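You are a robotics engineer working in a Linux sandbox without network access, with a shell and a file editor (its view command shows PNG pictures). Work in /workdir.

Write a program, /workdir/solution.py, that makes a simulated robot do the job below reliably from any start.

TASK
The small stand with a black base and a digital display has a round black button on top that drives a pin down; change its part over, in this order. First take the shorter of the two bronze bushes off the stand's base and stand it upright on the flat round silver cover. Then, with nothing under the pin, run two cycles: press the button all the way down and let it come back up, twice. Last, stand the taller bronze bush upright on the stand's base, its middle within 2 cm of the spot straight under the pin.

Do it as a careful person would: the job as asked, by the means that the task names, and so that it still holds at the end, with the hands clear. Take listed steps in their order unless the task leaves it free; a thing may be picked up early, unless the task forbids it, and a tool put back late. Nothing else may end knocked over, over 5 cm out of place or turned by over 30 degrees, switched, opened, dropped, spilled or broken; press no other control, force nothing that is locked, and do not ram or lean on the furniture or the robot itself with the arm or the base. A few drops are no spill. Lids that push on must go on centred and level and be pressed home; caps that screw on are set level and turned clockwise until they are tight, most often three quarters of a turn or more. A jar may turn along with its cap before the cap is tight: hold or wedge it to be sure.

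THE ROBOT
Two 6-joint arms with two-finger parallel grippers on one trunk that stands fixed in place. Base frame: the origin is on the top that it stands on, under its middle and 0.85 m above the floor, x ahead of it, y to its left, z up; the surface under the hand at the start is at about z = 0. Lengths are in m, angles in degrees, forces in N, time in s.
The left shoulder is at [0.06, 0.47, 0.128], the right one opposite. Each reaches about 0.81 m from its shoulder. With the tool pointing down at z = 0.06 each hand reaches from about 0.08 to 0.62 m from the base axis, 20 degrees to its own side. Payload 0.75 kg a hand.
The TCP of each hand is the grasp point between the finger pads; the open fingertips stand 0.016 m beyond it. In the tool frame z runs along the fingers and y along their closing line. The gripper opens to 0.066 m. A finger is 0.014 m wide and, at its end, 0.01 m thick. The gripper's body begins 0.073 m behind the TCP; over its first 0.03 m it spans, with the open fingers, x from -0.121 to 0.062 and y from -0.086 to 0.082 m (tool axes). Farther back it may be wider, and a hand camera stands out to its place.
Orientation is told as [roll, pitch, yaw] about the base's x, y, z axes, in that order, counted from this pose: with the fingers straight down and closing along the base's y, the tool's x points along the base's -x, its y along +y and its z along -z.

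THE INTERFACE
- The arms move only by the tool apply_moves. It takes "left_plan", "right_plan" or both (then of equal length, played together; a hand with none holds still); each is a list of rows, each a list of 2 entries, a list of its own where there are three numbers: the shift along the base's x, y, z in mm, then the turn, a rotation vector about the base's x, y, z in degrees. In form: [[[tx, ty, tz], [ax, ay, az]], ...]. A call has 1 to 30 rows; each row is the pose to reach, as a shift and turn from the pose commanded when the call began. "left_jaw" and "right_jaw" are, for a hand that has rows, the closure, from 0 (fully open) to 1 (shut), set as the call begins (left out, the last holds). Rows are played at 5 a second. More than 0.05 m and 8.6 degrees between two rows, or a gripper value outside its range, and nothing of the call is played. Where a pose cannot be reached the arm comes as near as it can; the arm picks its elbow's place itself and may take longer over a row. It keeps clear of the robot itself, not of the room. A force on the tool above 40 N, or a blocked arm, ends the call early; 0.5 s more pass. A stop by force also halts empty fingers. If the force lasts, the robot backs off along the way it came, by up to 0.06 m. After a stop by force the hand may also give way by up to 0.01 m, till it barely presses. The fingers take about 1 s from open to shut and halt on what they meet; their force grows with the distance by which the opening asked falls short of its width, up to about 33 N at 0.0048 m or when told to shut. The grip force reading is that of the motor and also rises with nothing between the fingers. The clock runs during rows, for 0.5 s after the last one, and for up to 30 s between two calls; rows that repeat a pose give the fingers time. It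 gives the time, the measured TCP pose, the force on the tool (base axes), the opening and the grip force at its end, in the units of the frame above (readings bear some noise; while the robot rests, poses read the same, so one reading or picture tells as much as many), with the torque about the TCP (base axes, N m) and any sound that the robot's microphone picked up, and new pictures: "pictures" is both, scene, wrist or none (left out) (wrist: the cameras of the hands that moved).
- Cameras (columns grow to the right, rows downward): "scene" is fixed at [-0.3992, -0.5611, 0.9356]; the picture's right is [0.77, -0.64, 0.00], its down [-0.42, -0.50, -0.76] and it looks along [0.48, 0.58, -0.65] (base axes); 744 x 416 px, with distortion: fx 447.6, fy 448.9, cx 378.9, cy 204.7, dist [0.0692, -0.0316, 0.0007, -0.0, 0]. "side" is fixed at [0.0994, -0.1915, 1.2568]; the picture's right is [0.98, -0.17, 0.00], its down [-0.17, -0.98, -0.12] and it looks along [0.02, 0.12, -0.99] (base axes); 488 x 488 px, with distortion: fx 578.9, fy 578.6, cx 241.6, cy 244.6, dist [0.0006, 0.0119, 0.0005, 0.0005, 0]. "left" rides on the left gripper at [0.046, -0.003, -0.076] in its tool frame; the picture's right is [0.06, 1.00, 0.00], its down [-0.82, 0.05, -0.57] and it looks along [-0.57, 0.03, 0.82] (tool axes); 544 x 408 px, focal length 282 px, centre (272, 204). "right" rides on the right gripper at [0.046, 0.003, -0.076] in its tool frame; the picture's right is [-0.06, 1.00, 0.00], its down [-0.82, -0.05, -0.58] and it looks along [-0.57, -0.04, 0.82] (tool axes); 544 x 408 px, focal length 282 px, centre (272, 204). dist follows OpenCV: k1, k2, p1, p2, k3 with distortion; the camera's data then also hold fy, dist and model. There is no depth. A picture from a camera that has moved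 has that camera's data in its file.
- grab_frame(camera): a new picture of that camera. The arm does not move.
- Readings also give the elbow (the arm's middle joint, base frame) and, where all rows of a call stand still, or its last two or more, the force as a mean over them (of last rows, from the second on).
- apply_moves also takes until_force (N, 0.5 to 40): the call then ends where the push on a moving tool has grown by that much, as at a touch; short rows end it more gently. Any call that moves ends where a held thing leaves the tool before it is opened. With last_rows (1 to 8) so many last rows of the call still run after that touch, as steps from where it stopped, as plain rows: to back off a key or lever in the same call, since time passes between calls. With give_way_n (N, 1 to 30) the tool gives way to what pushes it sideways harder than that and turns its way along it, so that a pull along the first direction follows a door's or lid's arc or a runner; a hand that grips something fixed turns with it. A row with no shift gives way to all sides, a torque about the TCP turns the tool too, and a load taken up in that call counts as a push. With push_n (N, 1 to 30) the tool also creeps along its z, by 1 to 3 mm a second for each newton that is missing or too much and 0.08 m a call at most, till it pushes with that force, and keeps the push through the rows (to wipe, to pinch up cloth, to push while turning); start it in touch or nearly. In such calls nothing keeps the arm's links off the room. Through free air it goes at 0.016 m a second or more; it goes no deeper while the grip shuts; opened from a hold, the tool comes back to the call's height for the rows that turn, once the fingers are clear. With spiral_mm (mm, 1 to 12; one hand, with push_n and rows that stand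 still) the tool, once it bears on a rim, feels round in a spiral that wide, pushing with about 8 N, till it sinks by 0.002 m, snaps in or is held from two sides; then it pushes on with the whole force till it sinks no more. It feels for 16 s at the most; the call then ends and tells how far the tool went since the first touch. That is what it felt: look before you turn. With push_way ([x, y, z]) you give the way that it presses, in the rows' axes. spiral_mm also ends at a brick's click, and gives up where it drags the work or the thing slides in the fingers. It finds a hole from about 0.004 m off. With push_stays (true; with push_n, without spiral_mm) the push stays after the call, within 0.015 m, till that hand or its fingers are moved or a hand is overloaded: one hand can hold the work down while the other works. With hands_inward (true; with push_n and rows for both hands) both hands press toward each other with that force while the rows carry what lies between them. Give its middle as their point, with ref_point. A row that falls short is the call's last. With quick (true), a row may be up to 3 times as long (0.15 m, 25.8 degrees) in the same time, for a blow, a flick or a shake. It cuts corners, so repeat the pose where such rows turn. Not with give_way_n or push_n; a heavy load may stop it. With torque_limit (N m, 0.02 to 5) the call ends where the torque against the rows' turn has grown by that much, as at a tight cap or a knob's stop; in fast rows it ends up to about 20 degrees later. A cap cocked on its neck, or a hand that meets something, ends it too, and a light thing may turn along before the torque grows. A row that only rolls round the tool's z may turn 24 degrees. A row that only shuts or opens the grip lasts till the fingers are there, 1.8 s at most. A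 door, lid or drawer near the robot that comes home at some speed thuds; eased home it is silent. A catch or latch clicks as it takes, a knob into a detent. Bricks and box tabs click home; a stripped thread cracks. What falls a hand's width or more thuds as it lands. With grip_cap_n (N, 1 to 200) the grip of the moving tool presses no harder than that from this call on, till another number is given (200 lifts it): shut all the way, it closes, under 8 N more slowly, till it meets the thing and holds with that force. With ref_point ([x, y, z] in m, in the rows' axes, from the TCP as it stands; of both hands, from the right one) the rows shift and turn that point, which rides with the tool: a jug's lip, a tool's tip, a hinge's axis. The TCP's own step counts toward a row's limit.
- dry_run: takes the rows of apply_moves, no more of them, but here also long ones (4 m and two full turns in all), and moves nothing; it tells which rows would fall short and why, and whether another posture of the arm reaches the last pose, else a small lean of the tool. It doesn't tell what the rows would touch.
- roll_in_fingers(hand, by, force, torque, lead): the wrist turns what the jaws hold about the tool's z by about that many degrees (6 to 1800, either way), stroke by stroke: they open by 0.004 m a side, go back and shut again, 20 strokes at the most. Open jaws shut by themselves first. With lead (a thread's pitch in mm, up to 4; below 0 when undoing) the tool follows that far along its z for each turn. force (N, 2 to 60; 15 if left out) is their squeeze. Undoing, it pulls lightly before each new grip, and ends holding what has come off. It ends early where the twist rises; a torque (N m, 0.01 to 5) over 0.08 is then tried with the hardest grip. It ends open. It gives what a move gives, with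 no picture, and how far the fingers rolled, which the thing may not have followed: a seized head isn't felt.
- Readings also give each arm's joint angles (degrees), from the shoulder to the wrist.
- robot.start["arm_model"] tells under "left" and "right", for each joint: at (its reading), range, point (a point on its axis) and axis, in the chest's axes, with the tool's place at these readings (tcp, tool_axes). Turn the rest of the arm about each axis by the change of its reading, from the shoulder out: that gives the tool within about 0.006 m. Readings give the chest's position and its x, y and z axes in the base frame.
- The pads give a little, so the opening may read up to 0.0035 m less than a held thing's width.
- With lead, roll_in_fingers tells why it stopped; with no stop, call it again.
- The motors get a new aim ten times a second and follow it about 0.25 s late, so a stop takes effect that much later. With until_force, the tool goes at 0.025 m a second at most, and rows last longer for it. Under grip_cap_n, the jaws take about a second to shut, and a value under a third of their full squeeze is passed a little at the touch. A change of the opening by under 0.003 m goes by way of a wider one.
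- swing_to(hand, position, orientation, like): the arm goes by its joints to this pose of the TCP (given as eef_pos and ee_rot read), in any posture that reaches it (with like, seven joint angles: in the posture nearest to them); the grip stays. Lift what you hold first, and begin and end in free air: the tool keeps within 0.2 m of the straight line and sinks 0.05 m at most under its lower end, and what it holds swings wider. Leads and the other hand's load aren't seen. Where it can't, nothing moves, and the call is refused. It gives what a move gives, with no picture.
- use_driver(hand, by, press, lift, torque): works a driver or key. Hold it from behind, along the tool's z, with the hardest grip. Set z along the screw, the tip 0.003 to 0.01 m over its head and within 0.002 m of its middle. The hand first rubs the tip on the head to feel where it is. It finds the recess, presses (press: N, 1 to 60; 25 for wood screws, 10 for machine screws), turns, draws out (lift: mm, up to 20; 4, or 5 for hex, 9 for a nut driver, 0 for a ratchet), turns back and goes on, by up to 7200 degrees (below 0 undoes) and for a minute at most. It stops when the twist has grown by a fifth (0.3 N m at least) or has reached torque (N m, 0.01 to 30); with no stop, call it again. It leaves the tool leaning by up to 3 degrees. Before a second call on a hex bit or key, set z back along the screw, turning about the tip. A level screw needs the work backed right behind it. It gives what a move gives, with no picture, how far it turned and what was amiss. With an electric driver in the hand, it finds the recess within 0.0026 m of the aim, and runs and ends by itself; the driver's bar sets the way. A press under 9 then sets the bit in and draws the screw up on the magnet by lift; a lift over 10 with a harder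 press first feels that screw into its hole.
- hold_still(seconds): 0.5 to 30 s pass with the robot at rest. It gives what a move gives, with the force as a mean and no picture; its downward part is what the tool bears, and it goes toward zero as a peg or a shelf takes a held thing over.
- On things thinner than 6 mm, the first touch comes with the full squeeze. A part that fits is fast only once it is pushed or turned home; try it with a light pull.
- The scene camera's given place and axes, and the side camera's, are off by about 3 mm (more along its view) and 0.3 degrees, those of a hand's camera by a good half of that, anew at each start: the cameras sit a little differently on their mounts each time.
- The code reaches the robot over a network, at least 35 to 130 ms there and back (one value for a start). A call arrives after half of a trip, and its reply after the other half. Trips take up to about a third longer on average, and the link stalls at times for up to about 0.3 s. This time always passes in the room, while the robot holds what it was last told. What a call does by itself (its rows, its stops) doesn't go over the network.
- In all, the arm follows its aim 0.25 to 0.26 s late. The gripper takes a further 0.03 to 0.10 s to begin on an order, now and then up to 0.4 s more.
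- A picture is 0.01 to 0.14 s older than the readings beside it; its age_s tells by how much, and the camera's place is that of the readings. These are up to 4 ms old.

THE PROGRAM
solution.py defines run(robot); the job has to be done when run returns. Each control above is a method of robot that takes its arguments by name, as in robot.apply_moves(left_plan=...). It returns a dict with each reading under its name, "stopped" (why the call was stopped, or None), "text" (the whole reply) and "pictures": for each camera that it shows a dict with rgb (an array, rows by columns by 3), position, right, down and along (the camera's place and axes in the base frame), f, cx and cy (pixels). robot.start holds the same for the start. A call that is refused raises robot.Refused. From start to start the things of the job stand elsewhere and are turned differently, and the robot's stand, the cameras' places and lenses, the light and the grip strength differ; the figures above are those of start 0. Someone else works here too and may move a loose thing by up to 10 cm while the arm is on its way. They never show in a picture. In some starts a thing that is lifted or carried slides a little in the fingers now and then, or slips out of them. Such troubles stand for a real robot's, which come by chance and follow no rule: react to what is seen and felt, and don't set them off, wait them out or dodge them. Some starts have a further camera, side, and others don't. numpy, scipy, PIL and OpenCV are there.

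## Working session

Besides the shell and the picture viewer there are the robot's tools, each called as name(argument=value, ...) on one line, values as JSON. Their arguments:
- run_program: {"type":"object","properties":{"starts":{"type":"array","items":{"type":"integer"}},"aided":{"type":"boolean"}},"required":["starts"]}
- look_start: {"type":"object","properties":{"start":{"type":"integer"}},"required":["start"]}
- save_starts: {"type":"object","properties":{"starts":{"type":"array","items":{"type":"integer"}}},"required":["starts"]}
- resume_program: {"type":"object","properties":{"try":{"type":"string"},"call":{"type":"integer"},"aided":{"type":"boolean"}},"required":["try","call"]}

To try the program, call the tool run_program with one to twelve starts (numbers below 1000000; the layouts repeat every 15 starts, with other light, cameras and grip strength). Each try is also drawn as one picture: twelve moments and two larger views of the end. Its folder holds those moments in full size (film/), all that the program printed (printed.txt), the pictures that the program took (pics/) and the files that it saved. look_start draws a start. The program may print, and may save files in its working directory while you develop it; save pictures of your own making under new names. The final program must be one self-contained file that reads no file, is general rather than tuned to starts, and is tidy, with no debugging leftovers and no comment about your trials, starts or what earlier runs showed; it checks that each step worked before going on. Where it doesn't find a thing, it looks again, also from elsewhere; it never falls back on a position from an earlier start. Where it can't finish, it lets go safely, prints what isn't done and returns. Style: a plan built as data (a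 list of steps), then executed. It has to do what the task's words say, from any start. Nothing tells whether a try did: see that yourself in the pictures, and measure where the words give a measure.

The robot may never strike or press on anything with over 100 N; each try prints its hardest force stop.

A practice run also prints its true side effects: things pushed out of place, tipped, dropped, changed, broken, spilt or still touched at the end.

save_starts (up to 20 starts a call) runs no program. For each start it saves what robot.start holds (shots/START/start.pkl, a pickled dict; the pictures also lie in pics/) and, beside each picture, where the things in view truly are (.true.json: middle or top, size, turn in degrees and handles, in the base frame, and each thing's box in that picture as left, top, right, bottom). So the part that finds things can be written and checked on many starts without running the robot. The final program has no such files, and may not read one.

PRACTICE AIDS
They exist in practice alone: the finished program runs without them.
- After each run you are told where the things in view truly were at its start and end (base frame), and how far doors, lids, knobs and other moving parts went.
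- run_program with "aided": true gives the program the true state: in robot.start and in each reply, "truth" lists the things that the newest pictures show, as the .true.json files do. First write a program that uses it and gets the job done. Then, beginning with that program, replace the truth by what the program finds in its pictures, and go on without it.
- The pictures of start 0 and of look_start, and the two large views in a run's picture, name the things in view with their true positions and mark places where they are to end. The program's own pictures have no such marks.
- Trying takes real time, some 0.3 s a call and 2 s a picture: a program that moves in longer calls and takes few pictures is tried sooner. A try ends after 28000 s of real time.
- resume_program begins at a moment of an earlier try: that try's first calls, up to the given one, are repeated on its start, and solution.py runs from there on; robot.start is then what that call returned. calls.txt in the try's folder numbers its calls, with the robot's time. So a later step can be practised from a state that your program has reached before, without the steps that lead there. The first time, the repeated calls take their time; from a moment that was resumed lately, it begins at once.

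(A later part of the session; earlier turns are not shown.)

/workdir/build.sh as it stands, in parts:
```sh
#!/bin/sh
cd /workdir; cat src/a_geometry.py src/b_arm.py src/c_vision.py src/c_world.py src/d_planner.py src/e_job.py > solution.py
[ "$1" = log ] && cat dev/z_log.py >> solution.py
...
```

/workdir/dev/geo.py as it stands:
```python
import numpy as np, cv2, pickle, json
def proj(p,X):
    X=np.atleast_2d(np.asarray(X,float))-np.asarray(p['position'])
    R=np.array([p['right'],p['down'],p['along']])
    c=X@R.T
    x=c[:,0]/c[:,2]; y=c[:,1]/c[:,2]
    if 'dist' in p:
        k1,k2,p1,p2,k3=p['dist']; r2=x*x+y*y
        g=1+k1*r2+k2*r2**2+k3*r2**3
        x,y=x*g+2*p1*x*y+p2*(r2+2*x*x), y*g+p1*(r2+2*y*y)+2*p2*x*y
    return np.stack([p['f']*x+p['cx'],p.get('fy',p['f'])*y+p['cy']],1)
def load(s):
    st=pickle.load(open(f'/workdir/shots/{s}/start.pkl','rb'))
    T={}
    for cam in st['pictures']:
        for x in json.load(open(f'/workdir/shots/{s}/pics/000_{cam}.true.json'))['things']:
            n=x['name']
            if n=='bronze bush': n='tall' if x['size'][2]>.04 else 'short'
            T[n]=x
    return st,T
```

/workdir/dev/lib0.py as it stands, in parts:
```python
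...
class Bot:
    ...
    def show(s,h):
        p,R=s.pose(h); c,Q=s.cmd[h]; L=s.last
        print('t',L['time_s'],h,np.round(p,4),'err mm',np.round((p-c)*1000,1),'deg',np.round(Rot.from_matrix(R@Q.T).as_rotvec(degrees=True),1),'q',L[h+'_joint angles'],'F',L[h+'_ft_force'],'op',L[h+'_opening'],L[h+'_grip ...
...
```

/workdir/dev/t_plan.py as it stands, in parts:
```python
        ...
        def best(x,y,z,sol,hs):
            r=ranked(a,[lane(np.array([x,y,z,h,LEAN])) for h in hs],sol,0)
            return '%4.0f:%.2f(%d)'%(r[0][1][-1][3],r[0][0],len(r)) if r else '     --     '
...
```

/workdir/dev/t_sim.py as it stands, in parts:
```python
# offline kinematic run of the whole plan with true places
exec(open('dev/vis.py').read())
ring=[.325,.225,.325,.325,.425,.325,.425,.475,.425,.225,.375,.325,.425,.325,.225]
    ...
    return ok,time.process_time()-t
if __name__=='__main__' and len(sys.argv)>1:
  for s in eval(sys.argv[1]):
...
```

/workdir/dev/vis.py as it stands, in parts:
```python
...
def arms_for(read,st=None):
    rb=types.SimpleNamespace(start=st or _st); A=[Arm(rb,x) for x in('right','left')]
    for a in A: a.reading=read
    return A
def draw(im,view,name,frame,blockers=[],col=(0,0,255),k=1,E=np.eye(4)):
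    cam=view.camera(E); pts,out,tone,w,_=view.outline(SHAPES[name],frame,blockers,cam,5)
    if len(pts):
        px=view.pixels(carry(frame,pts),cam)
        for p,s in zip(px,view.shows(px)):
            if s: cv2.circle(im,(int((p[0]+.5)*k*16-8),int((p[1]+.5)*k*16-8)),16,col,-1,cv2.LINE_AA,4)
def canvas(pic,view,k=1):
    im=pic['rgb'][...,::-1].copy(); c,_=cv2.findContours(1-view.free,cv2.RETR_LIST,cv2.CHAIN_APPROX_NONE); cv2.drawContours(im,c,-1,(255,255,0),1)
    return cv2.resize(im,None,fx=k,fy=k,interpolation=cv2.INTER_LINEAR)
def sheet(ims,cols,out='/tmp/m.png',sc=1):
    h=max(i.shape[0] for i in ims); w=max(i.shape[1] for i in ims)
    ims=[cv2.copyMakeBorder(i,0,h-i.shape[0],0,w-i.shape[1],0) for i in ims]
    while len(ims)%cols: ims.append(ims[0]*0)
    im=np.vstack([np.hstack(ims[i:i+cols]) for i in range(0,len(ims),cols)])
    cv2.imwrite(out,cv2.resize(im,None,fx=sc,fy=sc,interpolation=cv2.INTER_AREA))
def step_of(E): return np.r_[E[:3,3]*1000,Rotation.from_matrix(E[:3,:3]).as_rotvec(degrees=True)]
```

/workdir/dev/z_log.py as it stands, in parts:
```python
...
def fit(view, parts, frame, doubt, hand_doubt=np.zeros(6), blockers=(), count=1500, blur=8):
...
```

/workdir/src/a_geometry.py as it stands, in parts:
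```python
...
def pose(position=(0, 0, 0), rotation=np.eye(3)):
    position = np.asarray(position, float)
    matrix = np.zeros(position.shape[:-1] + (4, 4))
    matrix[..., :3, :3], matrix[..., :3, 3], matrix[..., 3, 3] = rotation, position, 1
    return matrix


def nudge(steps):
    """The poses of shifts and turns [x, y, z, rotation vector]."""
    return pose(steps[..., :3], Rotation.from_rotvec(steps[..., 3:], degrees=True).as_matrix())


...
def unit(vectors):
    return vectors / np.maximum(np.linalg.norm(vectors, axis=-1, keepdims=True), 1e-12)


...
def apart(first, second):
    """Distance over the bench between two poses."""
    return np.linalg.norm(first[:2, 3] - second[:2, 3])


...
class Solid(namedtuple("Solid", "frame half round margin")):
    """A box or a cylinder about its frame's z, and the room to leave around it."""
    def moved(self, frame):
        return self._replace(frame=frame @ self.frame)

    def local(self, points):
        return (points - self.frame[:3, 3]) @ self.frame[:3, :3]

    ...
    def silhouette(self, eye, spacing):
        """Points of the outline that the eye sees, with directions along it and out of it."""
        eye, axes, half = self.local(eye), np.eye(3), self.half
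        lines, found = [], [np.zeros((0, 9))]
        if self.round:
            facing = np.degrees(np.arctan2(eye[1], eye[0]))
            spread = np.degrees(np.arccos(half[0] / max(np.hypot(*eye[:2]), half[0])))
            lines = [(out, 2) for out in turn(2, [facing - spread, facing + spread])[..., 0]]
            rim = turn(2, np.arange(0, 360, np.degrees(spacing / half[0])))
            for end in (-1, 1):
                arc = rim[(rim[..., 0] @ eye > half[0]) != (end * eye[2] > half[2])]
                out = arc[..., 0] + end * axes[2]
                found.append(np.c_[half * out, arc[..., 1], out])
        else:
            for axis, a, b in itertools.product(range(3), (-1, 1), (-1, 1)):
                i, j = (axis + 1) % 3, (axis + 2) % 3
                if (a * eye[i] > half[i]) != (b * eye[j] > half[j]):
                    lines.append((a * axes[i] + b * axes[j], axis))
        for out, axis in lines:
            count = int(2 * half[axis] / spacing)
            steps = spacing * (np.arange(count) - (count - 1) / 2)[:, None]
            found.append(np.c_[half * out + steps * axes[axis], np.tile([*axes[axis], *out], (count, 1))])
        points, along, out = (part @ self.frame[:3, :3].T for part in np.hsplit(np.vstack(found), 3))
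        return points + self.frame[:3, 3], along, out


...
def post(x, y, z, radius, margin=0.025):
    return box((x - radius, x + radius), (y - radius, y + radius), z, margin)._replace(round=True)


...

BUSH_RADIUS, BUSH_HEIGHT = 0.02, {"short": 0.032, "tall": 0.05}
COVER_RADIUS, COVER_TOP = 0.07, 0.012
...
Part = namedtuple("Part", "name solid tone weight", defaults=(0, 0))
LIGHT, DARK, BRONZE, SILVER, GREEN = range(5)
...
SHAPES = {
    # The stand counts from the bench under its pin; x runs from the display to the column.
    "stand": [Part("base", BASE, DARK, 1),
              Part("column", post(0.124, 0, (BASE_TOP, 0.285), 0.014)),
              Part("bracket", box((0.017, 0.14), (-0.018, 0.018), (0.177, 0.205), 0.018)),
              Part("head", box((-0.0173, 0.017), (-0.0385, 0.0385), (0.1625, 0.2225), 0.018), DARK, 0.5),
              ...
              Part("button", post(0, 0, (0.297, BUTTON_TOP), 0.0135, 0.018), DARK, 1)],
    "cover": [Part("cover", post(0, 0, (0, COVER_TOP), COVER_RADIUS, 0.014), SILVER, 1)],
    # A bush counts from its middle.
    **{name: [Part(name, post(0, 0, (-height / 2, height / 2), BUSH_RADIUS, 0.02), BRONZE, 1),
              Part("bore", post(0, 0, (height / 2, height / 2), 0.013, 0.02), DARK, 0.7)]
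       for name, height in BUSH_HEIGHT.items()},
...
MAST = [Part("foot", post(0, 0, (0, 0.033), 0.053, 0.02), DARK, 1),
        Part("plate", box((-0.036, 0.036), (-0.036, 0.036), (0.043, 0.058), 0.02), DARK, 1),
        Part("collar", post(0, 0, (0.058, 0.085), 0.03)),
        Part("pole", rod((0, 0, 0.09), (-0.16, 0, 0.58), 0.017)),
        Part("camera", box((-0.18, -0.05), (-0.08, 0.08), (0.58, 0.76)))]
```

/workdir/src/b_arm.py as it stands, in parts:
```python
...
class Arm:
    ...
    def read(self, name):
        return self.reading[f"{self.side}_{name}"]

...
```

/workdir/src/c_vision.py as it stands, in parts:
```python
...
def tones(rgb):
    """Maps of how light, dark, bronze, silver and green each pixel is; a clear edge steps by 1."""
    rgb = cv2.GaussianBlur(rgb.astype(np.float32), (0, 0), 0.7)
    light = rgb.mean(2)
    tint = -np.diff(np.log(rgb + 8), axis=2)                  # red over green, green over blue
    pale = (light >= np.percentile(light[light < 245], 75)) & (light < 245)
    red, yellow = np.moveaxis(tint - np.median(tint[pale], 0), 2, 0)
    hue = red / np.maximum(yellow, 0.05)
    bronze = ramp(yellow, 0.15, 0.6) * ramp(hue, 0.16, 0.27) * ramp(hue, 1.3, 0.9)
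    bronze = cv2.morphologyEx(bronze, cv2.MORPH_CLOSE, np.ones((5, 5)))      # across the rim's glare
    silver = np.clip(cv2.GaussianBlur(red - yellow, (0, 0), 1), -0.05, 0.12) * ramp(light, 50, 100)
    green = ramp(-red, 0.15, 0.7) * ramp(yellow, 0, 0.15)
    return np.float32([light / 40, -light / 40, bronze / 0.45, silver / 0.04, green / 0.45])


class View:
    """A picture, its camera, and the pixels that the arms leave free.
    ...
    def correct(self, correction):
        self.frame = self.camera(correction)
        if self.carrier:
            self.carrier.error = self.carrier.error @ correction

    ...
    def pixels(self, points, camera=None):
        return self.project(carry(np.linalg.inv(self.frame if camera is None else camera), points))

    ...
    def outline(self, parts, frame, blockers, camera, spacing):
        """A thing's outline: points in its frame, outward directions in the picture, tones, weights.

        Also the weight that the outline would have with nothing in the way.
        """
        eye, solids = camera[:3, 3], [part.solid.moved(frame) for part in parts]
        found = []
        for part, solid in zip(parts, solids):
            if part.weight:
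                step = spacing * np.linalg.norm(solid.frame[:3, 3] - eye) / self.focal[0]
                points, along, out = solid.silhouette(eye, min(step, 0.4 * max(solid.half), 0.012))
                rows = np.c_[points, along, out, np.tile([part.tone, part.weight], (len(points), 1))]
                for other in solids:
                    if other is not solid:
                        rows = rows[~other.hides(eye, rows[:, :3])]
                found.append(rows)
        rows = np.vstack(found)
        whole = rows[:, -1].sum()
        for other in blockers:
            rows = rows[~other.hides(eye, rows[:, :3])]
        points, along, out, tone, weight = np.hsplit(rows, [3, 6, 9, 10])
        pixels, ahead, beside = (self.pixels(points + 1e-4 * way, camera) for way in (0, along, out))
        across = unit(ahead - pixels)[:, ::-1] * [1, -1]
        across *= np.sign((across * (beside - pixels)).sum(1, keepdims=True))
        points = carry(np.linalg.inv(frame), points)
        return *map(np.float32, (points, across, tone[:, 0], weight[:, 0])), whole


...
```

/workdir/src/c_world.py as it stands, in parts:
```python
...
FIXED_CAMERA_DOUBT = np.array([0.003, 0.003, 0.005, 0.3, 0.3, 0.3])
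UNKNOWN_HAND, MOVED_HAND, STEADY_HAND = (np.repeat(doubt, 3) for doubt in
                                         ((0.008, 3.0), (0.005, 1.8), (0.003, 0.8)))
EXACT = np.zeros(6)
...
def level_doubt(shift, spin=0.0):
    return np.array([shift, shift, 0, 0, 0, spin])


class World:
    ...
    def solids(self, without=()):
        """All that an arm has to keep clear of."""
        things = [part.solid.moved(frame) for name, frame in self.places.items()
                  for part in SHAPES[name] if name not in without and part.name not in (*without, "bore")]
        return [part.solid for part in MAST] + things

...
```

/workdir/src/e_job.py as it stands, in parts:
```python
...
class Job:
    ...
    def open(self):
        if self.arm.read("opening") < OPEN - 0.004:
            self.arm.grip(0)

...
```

View /workdir/runs/011_start4/film.png

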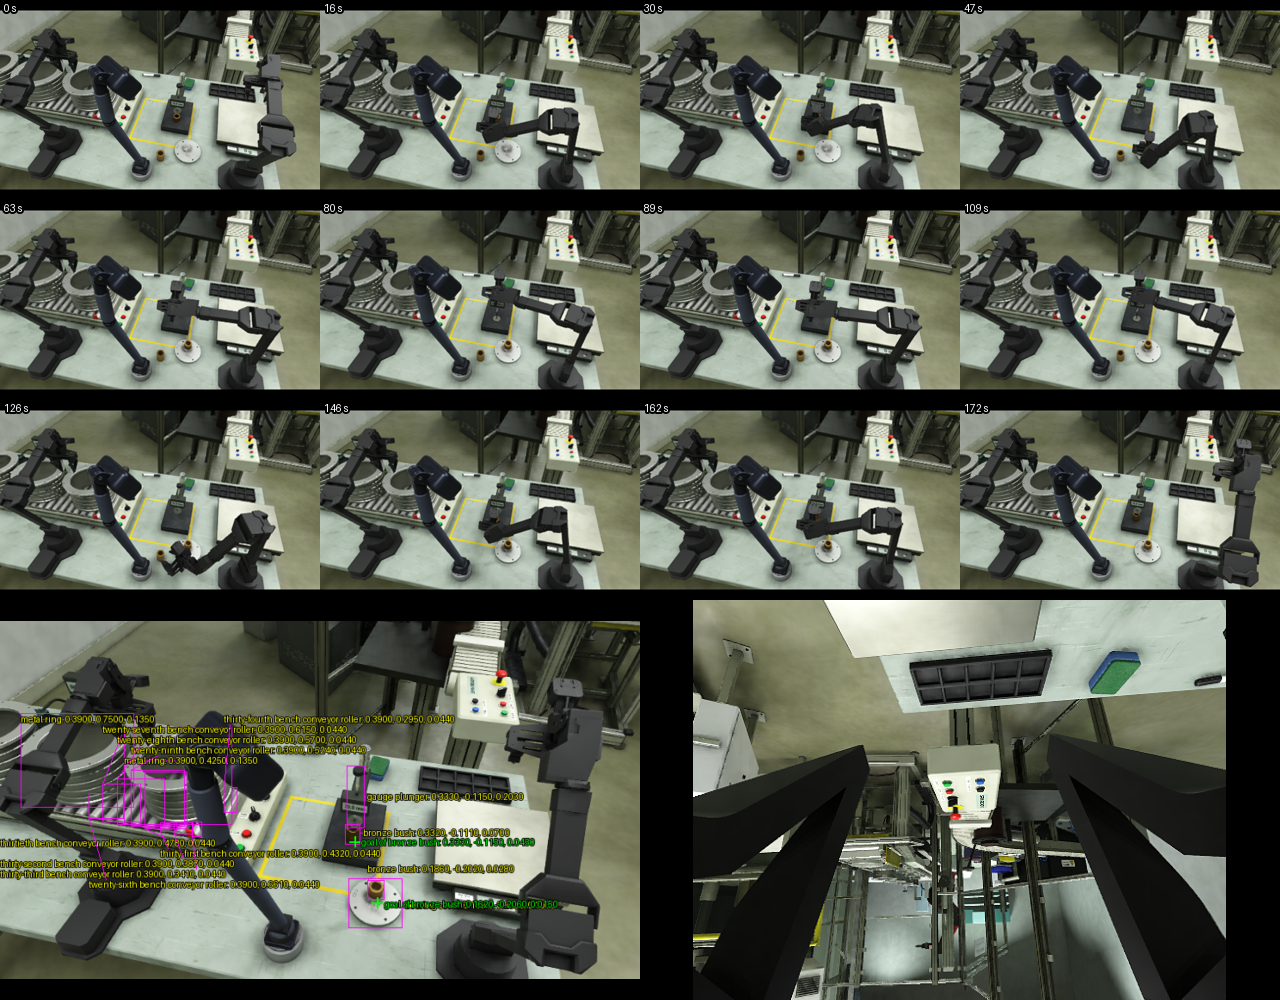

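```bash
cd /workdir; cat > dev/ov.py <<'EOF'
# usage: ov.py run cols scale n n n ...   overlays of logged fits
exec(open('dev/vis.py').read())
def entries(run):
    D=pickle.load(open(glob.glob(f'runs/{run}*/log.pkl')[0],'rb')); return D['start'],{e['n']:e for e in D['log']}
def view_of(st,e,f=None):
    A=arms_for(st,st)
    for a,r,E in zip(A,e['reads'],e['errors']): a.reading=r; a.error=E
    car={a.side:a for a in A}.get(e['cam']); v=View(e['pic'],A,car)
    if f: v.frame=f['view']
    return v
if __name__=='__main__' and sys.argv[0].endswith('ov.py'):
    st,L=entries(sys.argv[1]); ims=[]; k=float(sys.argv[3])
    for n in map(int,sys.argv[4:]):
        e=L[n]; v=view_of(st,e); im=canvas(e['pic'],v,k); best={}
        for f in e['fits']:
            key=(f['name'],f['doubt'][2]>0 and f['doubt'][3]>0)
            if f['name'] in SHAPES and (key not in best or f['fit'][0]>best[key]['fit'][0]): best[key]=f
        txt=str(n)
        for f in best.values():
            v.frame=f['view']; draw(im,v,f['name'],f['fit'][2],[Solid(*b) for b in f['blockers']],dict(stand=(0,0,255),cover=(255,0,255)).get(f['name'],(0,255,0)),k,f['fit'][3]); txt+=' %s %.2f'%(f['name'],f['fit'][0])
        if e['cam'] in('left','right'): im=np.ascontiguousarray(im[::-1,::-1])
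        cv2.putText(im,txt,(4,16),0,.55,(0,255,255),2); ims.append(im)
    sheet(ims,int(sys.argv[2]))
EOF
python3 dev/ov.py 011_start4 3 1 3 4 5 9 10 12 24 25 33
```

```text
(no output)
```

View /tmp/m.png

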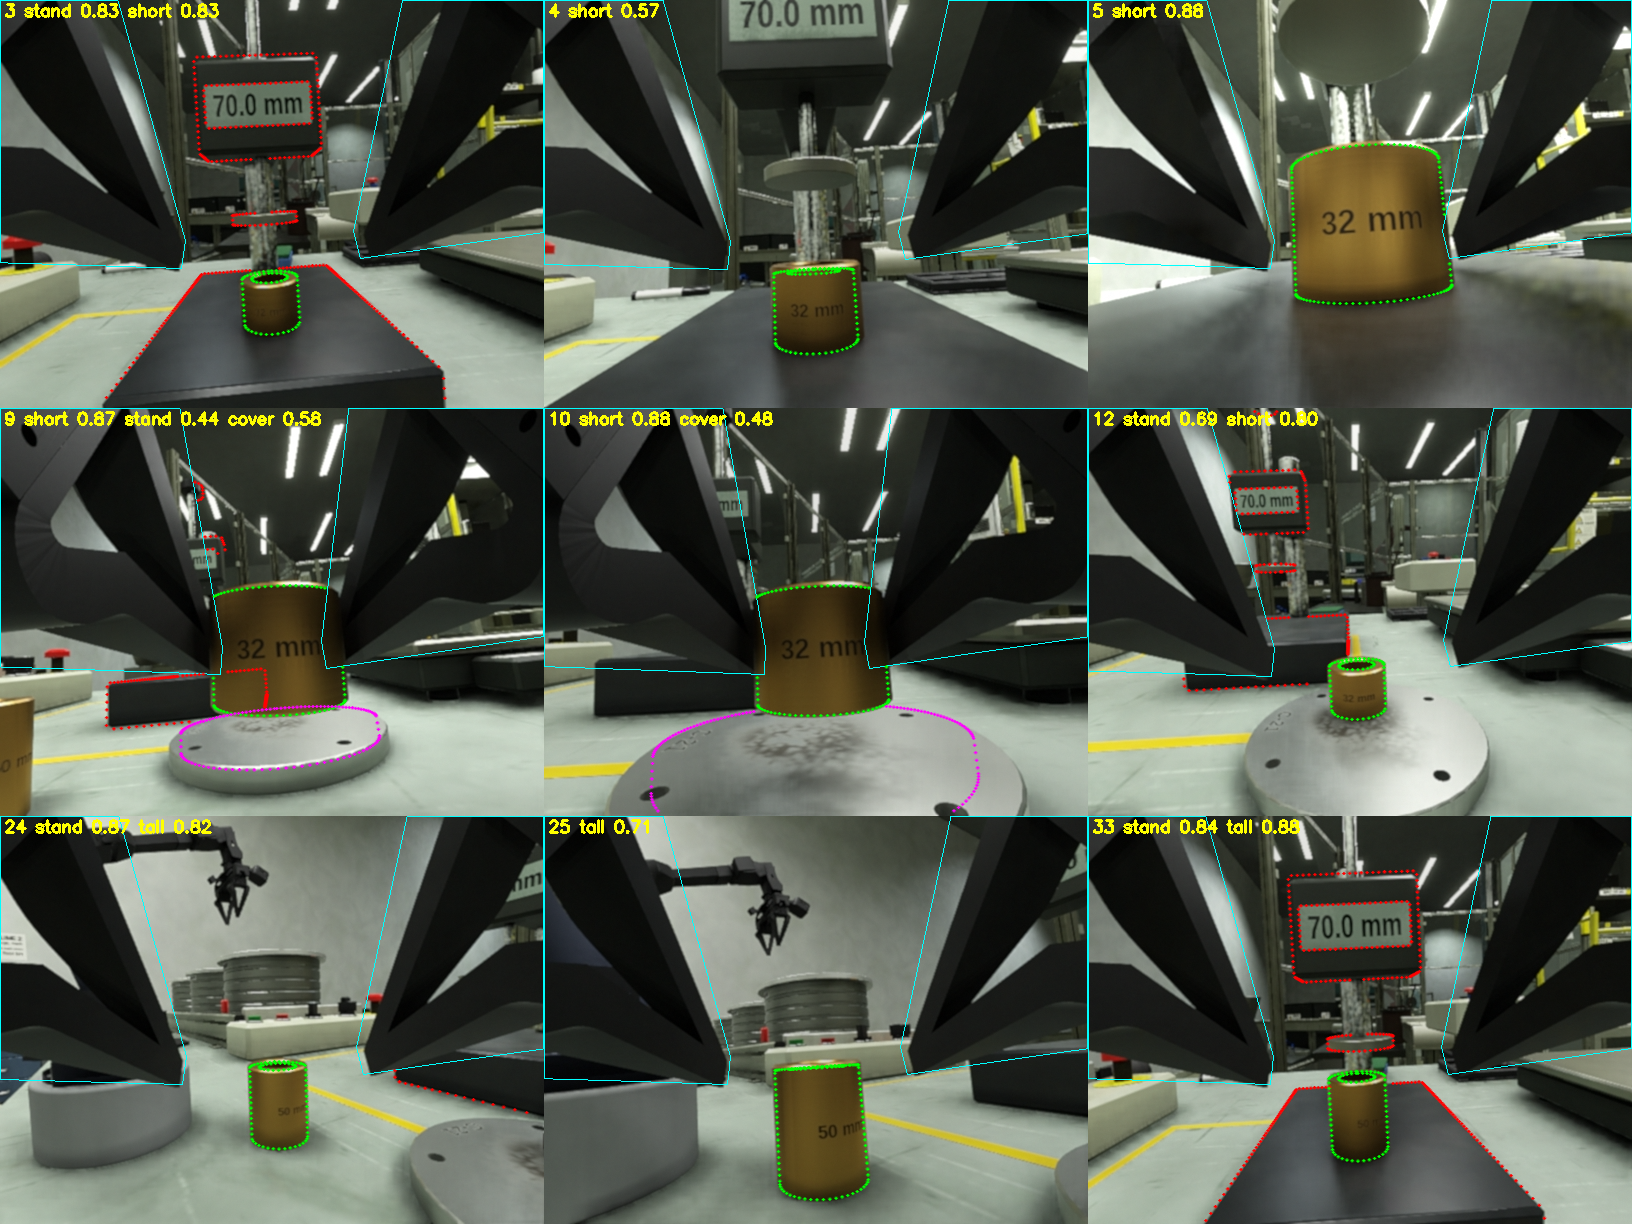

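```bash
cd /workdir; cat > /tmp/t.py <<'EOF'
exec(open('dev/ov.py').read())
st,L=entries('011_start4'); pics=[L[n]['pic'] for n in (9,10)]
for r in('010_start5','010_start7'):
    pics+=[e['pic'] for e in pickle.load(open(f'runs/{r}/log.pkl','rb')) if e['cam'] in('left','right') and e['tag'] in('short_put_far','short_put_near')]
ims=[]
for p in pics:
    rgb=p['rgb'][::-1,::-1][230:]; T=tones(p['rgb'])[:,::-1,::-1][:,230:]
    f=cv2.GaussianBlur(rgb.astype(np.float32),(0,0),1.2); l=np.log(f+8); d=l[...,0]+l[...,2]-2*l[...,1]
    ims+=[np.ascontiguousarray(rgb[...,::-1]),cv2.applyColorMap(np.uint8(np.clip((T[SILVER]+1.25)*60,0,255)),cv2.COLORMAP_TURBO),cv2.applyColorMap(np.uint8(np.clip(T[BRONZE]*110,0,255)),cv2.COLORMAP_TURBO)]
sheet(ims,3)
EOF
python3 /tmp/t.py
```

```text
(no output)
```

View /tmp/m.png

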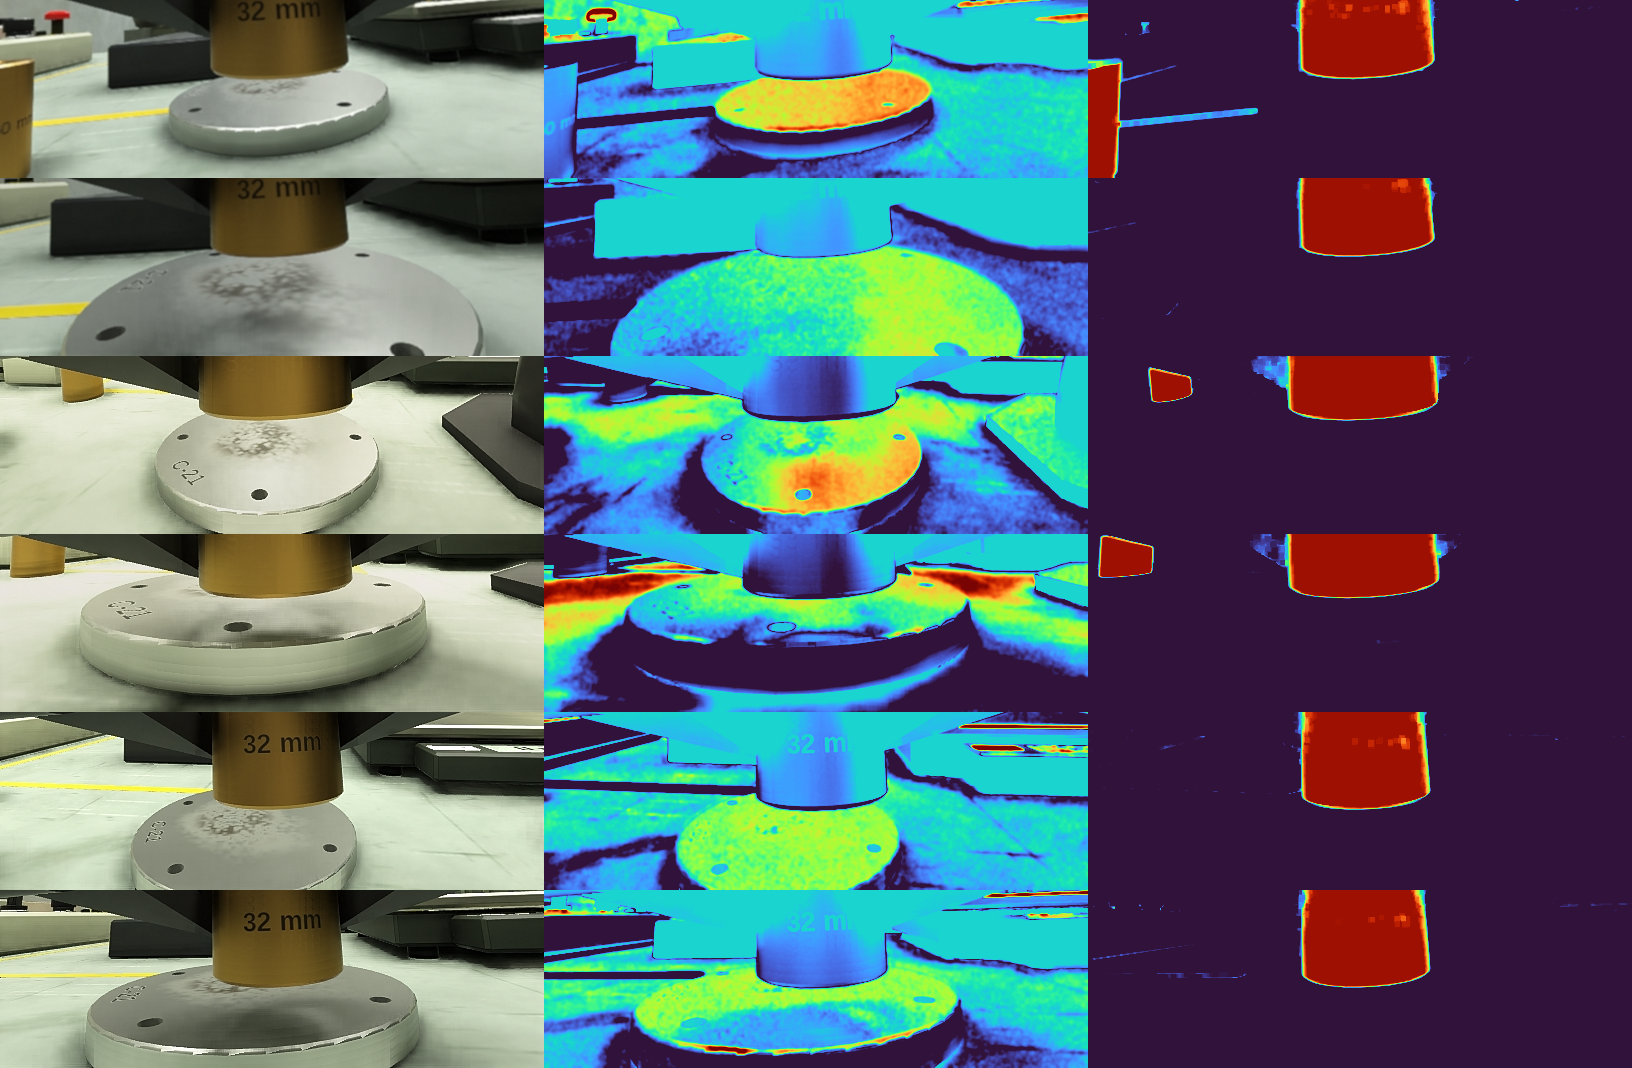

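```bash
cd /workdir; python3 - <<'EOF'
p='src/a_geometry.py'; s=open(p).read()
s=s.replace('''    "cover": [Part("cover", post(0, 0, (0, COVER_TOP), COVER_RADIUS, 0.014), SILVER, 1)],''',
'''    "cover": [Part("cover", post(0, 0, (0, COVER_TOP), COVER_RADIUS, 0.014)),
              Part("face", post(0, 0, (COVER_TOP, COVER_TOP), COVER_RADIUS - 0.001), SILVER, 1)],''')
s=s.replace("0.013, 0.02), DARK, 0.7)]","0.013), DARK, 0.7)]")
open(p,'w').write(s)
p='src/c_world.py'; s=open(p).read()
s=s.replace('''        things = [part.solid.moved(frame) for name, frame in self.places.items()
                  for part in SHAPES[name] if name not in without and part.name not in (*without, "bore")]
''','''        things = [part.solid.moved(frame) for name, frame in self.places.items() for part in SHAPES[name]
                  if name not in without and part.name not in without and part.solid.half.all()]
''')
open(p,'w').write(s)
EOF
cat > dev/refit.py <<'EOF'
exec(open('dev/ov.py').read())
def refit(st,e,f,**k):
    v=view_of(st,e,f); a=dict(doubt=f['doubt'],hand_doubt=f['hand_doubt'],blockers=[Solid(*b) for b in f['blockers']],count=f['count'],blur=f['blur']); a.update(k)
    return v,fit(v,SHAPES[f['name']],f['frame0'],**a)
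EOF
cat > /tmp/t.py <<'EOF'
exec(open('dev/refit.py').read())
st,L=entries('011_start4'); old=tones
for mode in (0,1,2):
    def tones(rgb):
        T=old(rgb)
        if mode==1: T[BRONZE]=cv2.dilate(T[BRONZE],cv2.getStructuringElement(cv2.MORPH_CROSS,(3,3)))
        if mode==2: T[BRONZE]=cv2.dilate(T[BRONZE],np.ones((3,3)))
        return T
    print('mode',mode)
    for n in (3,5,6,9,12,13,24,26,27,33):
        e=L[n]
        for f in e['fits']:
            if f['name']!='stand' and (mode==0 or f['name']!='cover'):
                v,r=refit(st,e,f); print(n,f['name'],'%.2f'%r.score,((r.frame[:3,3]-e['truth'][f['name']])*1000).round(1),step_of(r.correction).round(1))
EOF
python3 /tmp/t.py
```

```text
mode 0
3 short 0.83 [12.2 -3.3  0. ] [-1.7  0.8 -1.8  0.   0.1 -0.1]
5 short 0.88 [ 5.9 -3.1  0. ] [ 1.6  2.   6.9 -0.4  1.1 -0.5]
6 short 0.91 [ 6.7 -3.1  0.4] [0. 0. 0. 0. 0. 0.]
9 short 0.87 [ 5.9 -3.2  0.5] [0. 0. 0. 0. 0. 0.]
9 cover 0.88 [ 1.4 -3.6  0. ] [-1.4 -1.4 -1.2 -1.2  0.3  1. ]
12 short 0.80 [10.4 -3.1  0. ] [-4.   0.7 -5.9  0.4 -0.9  0.4]
13 cover 0.71 [ 6.7 -0.9  0. ] [-4.9  1.   8.  -0.2  1.   0.4]
24 tall 0.82 [7.4 3.4 0. ] [ 2.3  2.6 -2.1  0.  -1.2 -0.9]
26 tall 0.88 [ 4.  -4.1  0. ] [-0.4 -1.   1.9 -0.1  0.4  0.2]
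27 tall 0.89 [ 4.1 -4.5  0.5] [0. 0. 0. 0. 0. 0.]
33 tall 0.88 [11.3 -2.8  0. ] [-1.7  0.9 -1.7  0.2 -0.2  0.2]
mode 1
3 short 0.87 [ 7.5 -3.   0. ] [-0.4  0.9 -1.8  0.3 -0.2  0.4]
5 short 0.86 [ 4.  -5.4  0. ] [ 1.7 -0.5  5.9  0.3  0.7 -0.1]
6 short 0.90 [ 5.7 -3.   0.4] [0. 0. 0. 0. 0. 0.]
9 short 0.87 [ 5.  -2.9  0.6] [0. 0. 0. 0. 0. 0.]
12 short 0.81 [ 7.3 -3.5  0. ] [-3.9 -1.3 -3.8 -0.2 -0.8 -0. ]
24 tall 0.84 [ 7.8 -2.5  0. ] [ 3.8 -1.3 -1.5 -0.1 -1.2  0.1]
26 tall 0.89 [ 3.2 -5.1  0. ] [-0.  -0.6  1.6 -0.1  1.  -0.1]
27 tall 0.90 [ 3.6 -5.   0.5] [0. 0. 0. 0. 0. 0.]
33 tall 0.89 [ 7.8 -3.7  0. ] [-0.9 -0.2 -1.1  0.1 -0.   0. ]
mode 2
3 short 0.87 [ 6.8 -3.   0. ] [-0.7  0.6 -0.9  0.2 -0.1  0. ]
5 short 0.87 [ 4.7 -4.1  0. ] [ 1.5  0.8  6.7  0.   0.9 -0.6]
6 short 0.90 [ 5.5 -3.   0.2] [0. 0. 0. 0. 0. 0.]
9 short 0.87 [ 4.7 -3.   0.5] [0. 0. 0. 0. 0. 0.]
12 short 0.79 [ 5.9 -4.2  0. ] [-3.7 -1.1 -3.9  0.5 -0.7  0.2]
24 tall 0.82 [ 7.2 -1.2  0. ] [ 2.2 -0.9 -0.2 -0.3 -1.  -0.5]
26 tall 0.89 [ 2.4 -3.7  0. ] [-0.4  0.7  2.1 -0.   0.6  0. ]
27 tall 0.90 [ 3.6 -5.2  0.5] [0. 0. 0. 0. 0. 0.]
33 tall 0.90 [ 6.7 -4.   0. ] [-0.8 -0.3 -1.2  0.1  0.1  0.2]
```

```bash
cd /workdir; cat > /tmp/t.py <<'EOF'
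exec(open('dev/refit.py').read())
st,L=entries('011_start4'); ims=[]
for n,name in ((3,'short'),(33,'tall'),(31,'tall')):
    e=L[n]; f=[f for f in e['fits'] if f['name']=='stand'][0]; v=view_of(st,e,f)
    S=pose(e['truth']['stand']); r=fit(v,SHAPES['stand'],S,EXACT,UNKNOWN_HAND,[Solid(*b) for b in f['blockers']],4000); v.correct(r.correction)
    k=5; im=canvas(e['pic'],v,k); P=pose(e['truth'][name]); draw(im,v,name,P,[],(0,255,0),k); c=np.int32(v.pixels(P[None,:3,3])[0]*k); w=300 if n!=31 else 480
    T=cv2.resize(cv2.applyColorMap(np.uint8(np.clip(v.tones[BRONZE]*110,0,255)),cv2.COLORMAP_TURBO),None,fx=k,fy=k); draw(T,v,name,P,[],(255,255,255),k)
    if n!=31: ims+=[x[c[1]-w:c[1]+w,c[0]-200:c[0]+200][::-1,::-1] for x in (im,T)]
sheet(ims,4)
EOF
python3 /tmp/t.py; python3 -c "
import json
for t in json.load(open('shots/4/pics/000_side.true.json'))['things']:
    if 'bush' in t['name'] or 'cover' in t['name']: print(t)"
```

```text
{'name': 'bronze bush', 'centre': [0.33, -0.115, 0.061], 'size': [0.04, 0.038, 0.032], 'yaw': -90.0, 'tilt': 0, 'foot_top_z': [0.045, 0.077], 'box': [303, 251, 320, 268]}
{'name': 'bearing cover', 'centre': [0.162, -0.206, 0.006], 'size': [0.14, 0.14, 0.012], 'yaw': 169.0, 'tilt': 0, 'foot_top_z': [0.0, 0.012], 'box': [227, 294, 288, 355]}
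{'name': 'bronze bush', 'centre': [0.091, -0.074, 0.025], 'size': [0.04, 0.038, 0.05], 'yaw': -2.0, 'tilt': 0, 'foot_top_z': [0.0, 0.05], 'box': [200, 269, 219, 292]}
```

View /tmp/m.png

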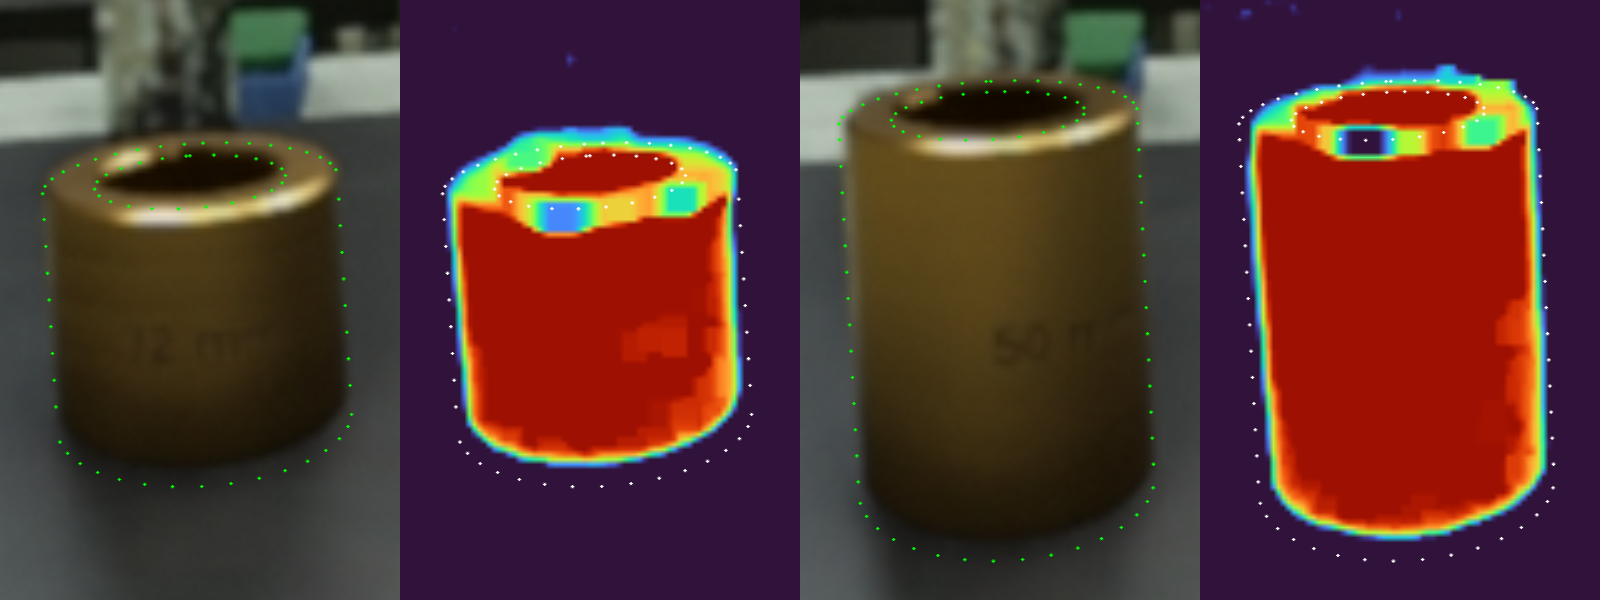

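```bash
cd /workdir; python3 - <<'EOF'
p='src/a_geometry.py'; s=open(p).read()
s=s.replace('BUSH_RADIUS, BUSH_HEIGHT = 0.02,','BUSH_RADIUS, BUSH_HEIGHT = 0.0195,')
s=s.replace('''    # A bush counts from its middle.
    **{name: [Part(name, post(0, 0, (-height / 2, height / 2), BUSH_RADIUS, 0.02), BRONZE, 1),''','''    # A bush counts from its middle; the chamfer at its foot does not show.
    **{name: [Part(name, post(0, 0, (0.0015 - height / 2, height / 2), BUSH_RADIUS, 0.02), BRONZE, 1),''')
open(p,'w').write(s)
p='src/c_vision.py'; s=open(p).read()
s=s.replace('''    bronze = cv2.morphologyEx(bronze, cv2.MORPH_CLOSE, np.ones((5, 5)))      # across the rim's glare
''','''    # Close it across the glare of a rim, and give it back the pixel that blur takes off its edge.
    bronze = cv2.erode(cv2.dilate(bronze, np.ones((7, 7))), np.ones((5, 5)))
''')
s=s.replace('''            if part.weight:
                step = spacing * np.linalg.norm(solid.frame[:3, 3] - eye) / self.focal[0]
''','''            edge_on = not solid.half.all() and abs(unit(solid.local(eye))[2]) < 0.15
            if part.weight and not edge_on:
                step = spacing * np.linalg.norm(solid.frame[:3, 3] - eye) / self.focal[0]
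''')
s=s.replace("        found = []\n        for part, solid in zip","        found = [np.zeros((0, 11))]\n        for part, solid in zip")
open(p,'w').write(s)
EOF
cat > /tmp/t.py <<'EOF'
exec(open('dev/refit.py').read())
st,L=entries('011_start4')
for n in (3,4,5,6,12,24,25,26,27,33):
    e=L[n]
    for f in e['fits']:
        if f['name'] in BUSH_HEIGHT:
            v,r=refit(st,e,f); print(n,f['name'],'%.2f'%r.score,((r.frame[:3,3]-e['truth'][f['name']])*1000).round(1),step_of(r.correction).round(1))
rng=np.random.default_rng(1)
for n in (3,12,16,30):
    e=L[n]; f=[f for f in e['fits'] if f['name']=='stand'][0]; B=[Solid(*b) for b in f['blockers']]
    for passes in (1,2):
        R=[]; t=time.process_time(); rng=np.random.default_rng(1)
        for i in range(8):
            v=view_of(st,e,f); v.correct(nudge(rng.normal(size=6)*MOVED_HAND))
            for p in range(passes):
                r=fit(v,SHAPES['stand'],f['frame0'],EXACT,MOVED_HAND,B); v.correct(r.correction)
            R.append(np.r_[r.score,step_of(np.linalg.inv(f['view']@np.linalg.inv(v.mount))@v.frame@np.linalg.inv(v.mount))])
        R=np.array(R); print(n,passes,'score',R[:,0].round(2),'mean',R[:,1:].mean(0).round(1),'sd',R[:,1:].std(0).round(1),'%.1fs'%((time.process_time()-t)/8))
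EOF
OMP_NUM_THREADS=1 python3 /tmp/t.py
```

```text
3 short 0.86 [ 1.5 -3.2  0. ] [-0.   0.7  0.3  0.4  0.  -0.2]
4 short 0.79 [ 5.  -2.8  0. ] [-0.9 -0.   5.1 -0.1  0.5  0.5]
5 short 0.78 [ 0.7 -5.6  0. ] [ 1.5 -1.   5.1  0.2  0.7 -0.2]
6 short 0.89 [ 1.9 -2.8 -0.3] [0. 0. 0. 0. 0. 0.]
12 short 0.82 [ 1.  -3.7  0. ] [-3.8 -0.6 -2.5  0.2 -0.5 -0.1]
24 tall 0.82 [ 4.  -2.9  0. ] [ 1.2  1.8  1.3 -0.3 -0.7 -0.5]
25 tall 0.84 [ 4.9 -3.8  0. ] [-2.2 -0.1  3.3 -0.2 -0.2  0.2]
26 tall 0.87 [ 2.1 -5.4  0. ] [-1.5 -0.1  2.8 -0.   1.3  0.3]
27 tall 0.90 [ 2.4 -7.2 -0.2] [0. 0. 0. 0. 0. 0.]
33 tall 0.89 [ 1.2 -3.9  0. ] [-0.   0.7 -0.4  0.6  0.1 -0.1]
3 1 score [0.84 0.84 0.84 0.84 0.83 0.83 0.84 0.84] mean [-2.4  0.7 -3.3  0.4 -1.8  1.2] sd [0.2 0.3 0.1 0.1 0.1 0.1] 1.2s
3 2 score [0.83 0.84 0.84 0.83 0.83 0.84 0.84 0.83] mean [-2.3  0.9 -3.2  0.4 -1.8  1.3] sd [0.1 0.1 0.1 0.1 0.  0.1] 2.4s
12 1 score [0.69 0.69 0.72 0.72 0.71 0.68 0.68 0.69] mean [-0.7  0.8  6.7  0.3  3.7 -0.2] sd [3.7 2.4 5.2 0.2 1.4 0.5] 0.7s
12 2 score [0.69 0.69 0.71 0.71 0.7  0.69 0.68 0.69] mean [-0.4  1.9  7.1  0.4  3.6  0. ] sd [4.3 1.8 6.  0.1 1.6 0.4] 1.6s
16 1 score [0.82 0.82 0.82 0.82 0.82 0.73 0.72 0.82] mean [-1.5 -5.4 -5.1  0.4  3.7 -0.9] sd [2.  0.3 0.5 0.1 0.9 0.1] 0.9s
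16 2 score [0.82 0.82 0.82 0.82 0.82 0.82 0.82 0.82] mean [-2.4 -5.6 -5.6  0.3  4.1 -1.1] sd [0.2 0.1 0.1 0.  0.1 0.1] 1.7s
30 1 score [0.85 0.85 0.86 0.85 0.85 0.85 0.85 0.86] mean [-3.1 -0.3  0.5 -0.9  1.3  0. ] sd [0.2 0.7 0.2 0.3 0.1 0.2] 0.9s
30 2 score [0.85 0.86 0.85 0.86 0.85 0.86 0.86 0.85] mean [-3.1 -0.4  0.2 -1.   1.4  0. ] sd [0.1 0.3 0.1 0.2 0.1 0.1] 1.9s
```

```bash
cd /workdir; cat > /tmp/t.py <<'EOF'
exec(open('dev/vis.py').read())
for cam in('side','scene'):
  out=[]
  for s in range(40):
    st,T=load(s); A=arms_for(st,st); v=View(st['pictures'][cam],A); m=fit(v,MAST,pose(),EXACT,FIXED_CAMERA_DOUBT,count=300,blur=4)
    C=pose([*T['bearing cover']['centre'][:2],0]); r0=fit(v,SHAPES['cover'],C,level_doubt(.008),count=300,blur=4); v.correct(m.correction); r1=fit(v,SHAPES['cover'],C,level_doubt(.008),count=300,blur=4)
    out.append('%d:%.2f/%.2f %.0f>%.0f (%.2f)'%(s,m.score,m.seen,apart(r0.frame,C)*1e3,apart(r1.frame,C)*1e3,r1.score))
  print(cam,' | '.join(out))
EOF
OMP_NUM_THREADS=1 python3 /tmp/t.py
```

```text
side 0:0.66/1.00 4>1 (0.95) | 1:0.77/1.00 4>2 (0.94) | 2:0.58/1.00 5>1 (0.94) | 3:0.69/1.00 6>2 (0.94) | 4:0.70/1.00 1>3 (0.93) | 5:0.64/1.00 1>2 (0.94) | 6:0.75/1.00 1>2 (0.94) | 7:0.72/1.00 2>2 (0.96) | 8:0.74/1.00 8>1 (0.95) | 9:0.59/1.00 4>1 (0.95) | 10:0.60/1.00 2>2 (0.95) | 11:0.63/1.00 2>0 (0.93) | 12:0.74/1.00 7>3 (0.94) | 13:0.71/1.00 8>20 (0.92) | 14:0.71/1.00 5>2 (0.95) | 15:0.75/1.00 6>1 (0.93) | 16:0.70/1.00 6>1 (0.93) | 17:0.55/1.00 9>0 (0.94) | 18:0.63/1.00 5>2 (0.94) | 19:0.66/1.00 3>2 (0.95) | 20:0.55/1.00 5>0 (0.90) | 21:0.64/1.00 6>2 (0.92) | 22:0.67/1.00 4>1 (0.91) | 23:0.65/1.00 5>1 (0.94) | 24:0.63/1.00 1>1 (0.95) | 25:0.68/1.00 3>1 (0.94) | 26:0.68/1.00 6>1 (0.94) | 27:0.70/1.00 2>2 (0.92) | 28:0.00/0.00 5>5 (0.94) | 29:0.69/1.00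 2>1 (0.95) | 30:0.76/1.00 1>2 (0.94) | 31:0.55/1.00 3>2 (0.94) | 32:0.73/1.00 3>1 (0.92) | 33:0.77/1.00 3>2 (0.94) | 34:0.56/1.00 1>2 (0.94) | 35:0.72/1.00 3>6 (0.93) | 36:0.75/1.00 3>2 (0.95) | 37:0.69/1.00 5>3 (0.94) | 38:0.56/1.00 3>1 (0.94) | 39:0.58/1.00 5>0 (0.95)
scene 0:0.80/1.00 7>4 (0.87) | 1:0.74/1.00 8>3 (0.92) | 2:0.81/1.00 8>8 (0.87) | 3:0.83/1.00 9>5 (0.87) | 4:0.66/1.00 10>4 (0.91) | 5:0.85/1.00 14>6 (0.84) | 6:0.82/1.00 7>4 (0.93) | 7:0.83/1.00 13>1 (0.71) | 8:0.65/1.00 6>2 (0.92) | 9:0.78/1.00 4>3 (0.87) | 10:0.81/1.00 5>2 (0.90) | 11:0.82/1.00 9>4 (0.86) | 12:0.78/1.00 1>4 (0.88) | 13:0.81/1.00 2>6 (0.87) | 14:0.77/1.00 1>4 (0.91) | 15:0.80/1.00 7>3 (0.83) | 16:0.84/1.00 3>6 (0.80) | 17:0.82/1.00 6>3 (0.88) | 18:0.86/1.00 11>5 (0.71) | 19:0.78/1.00 6>5 (0.86) | 20:0.81/1.00 3>3 (0.85) | 21:0.86/1.00 14>3 (0.94) | 22:0.78/1.00 2>4 (0.89) | 23:0.79/1.00 10>5 (0.80) | 24:0.82/1.00 2>2 (0.87) | 25:0.74/1.00 17>4 (0.91) | 26:0.77/1.00 4>5 (0.91) | 27:0.82/1.00 7>4 (0.86) | 28:0.85/1.00 9>4 (0.82) | 29:0.83/1.00 8>5 (0.90) | 30:0.81/1.00 5>2 (0.89) | 31:0.74/1.00 8>3 (0.88) | 32:0.76/1.00 3>5 (0.91) | 33:0.80/1.00 5>4 (0.89) | 34:0.77/1.00 2>5 (0.84) | 35:0.84/1.00 9>4 (0.80) | 36:0.88/1.00 5>2 (0.94) | 37:0.81/1.00 7>2 (0.84) | 38:0.70/1.00 4>3 (0.93) | 39:0.79/1.00 9>3 (0.92)
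```

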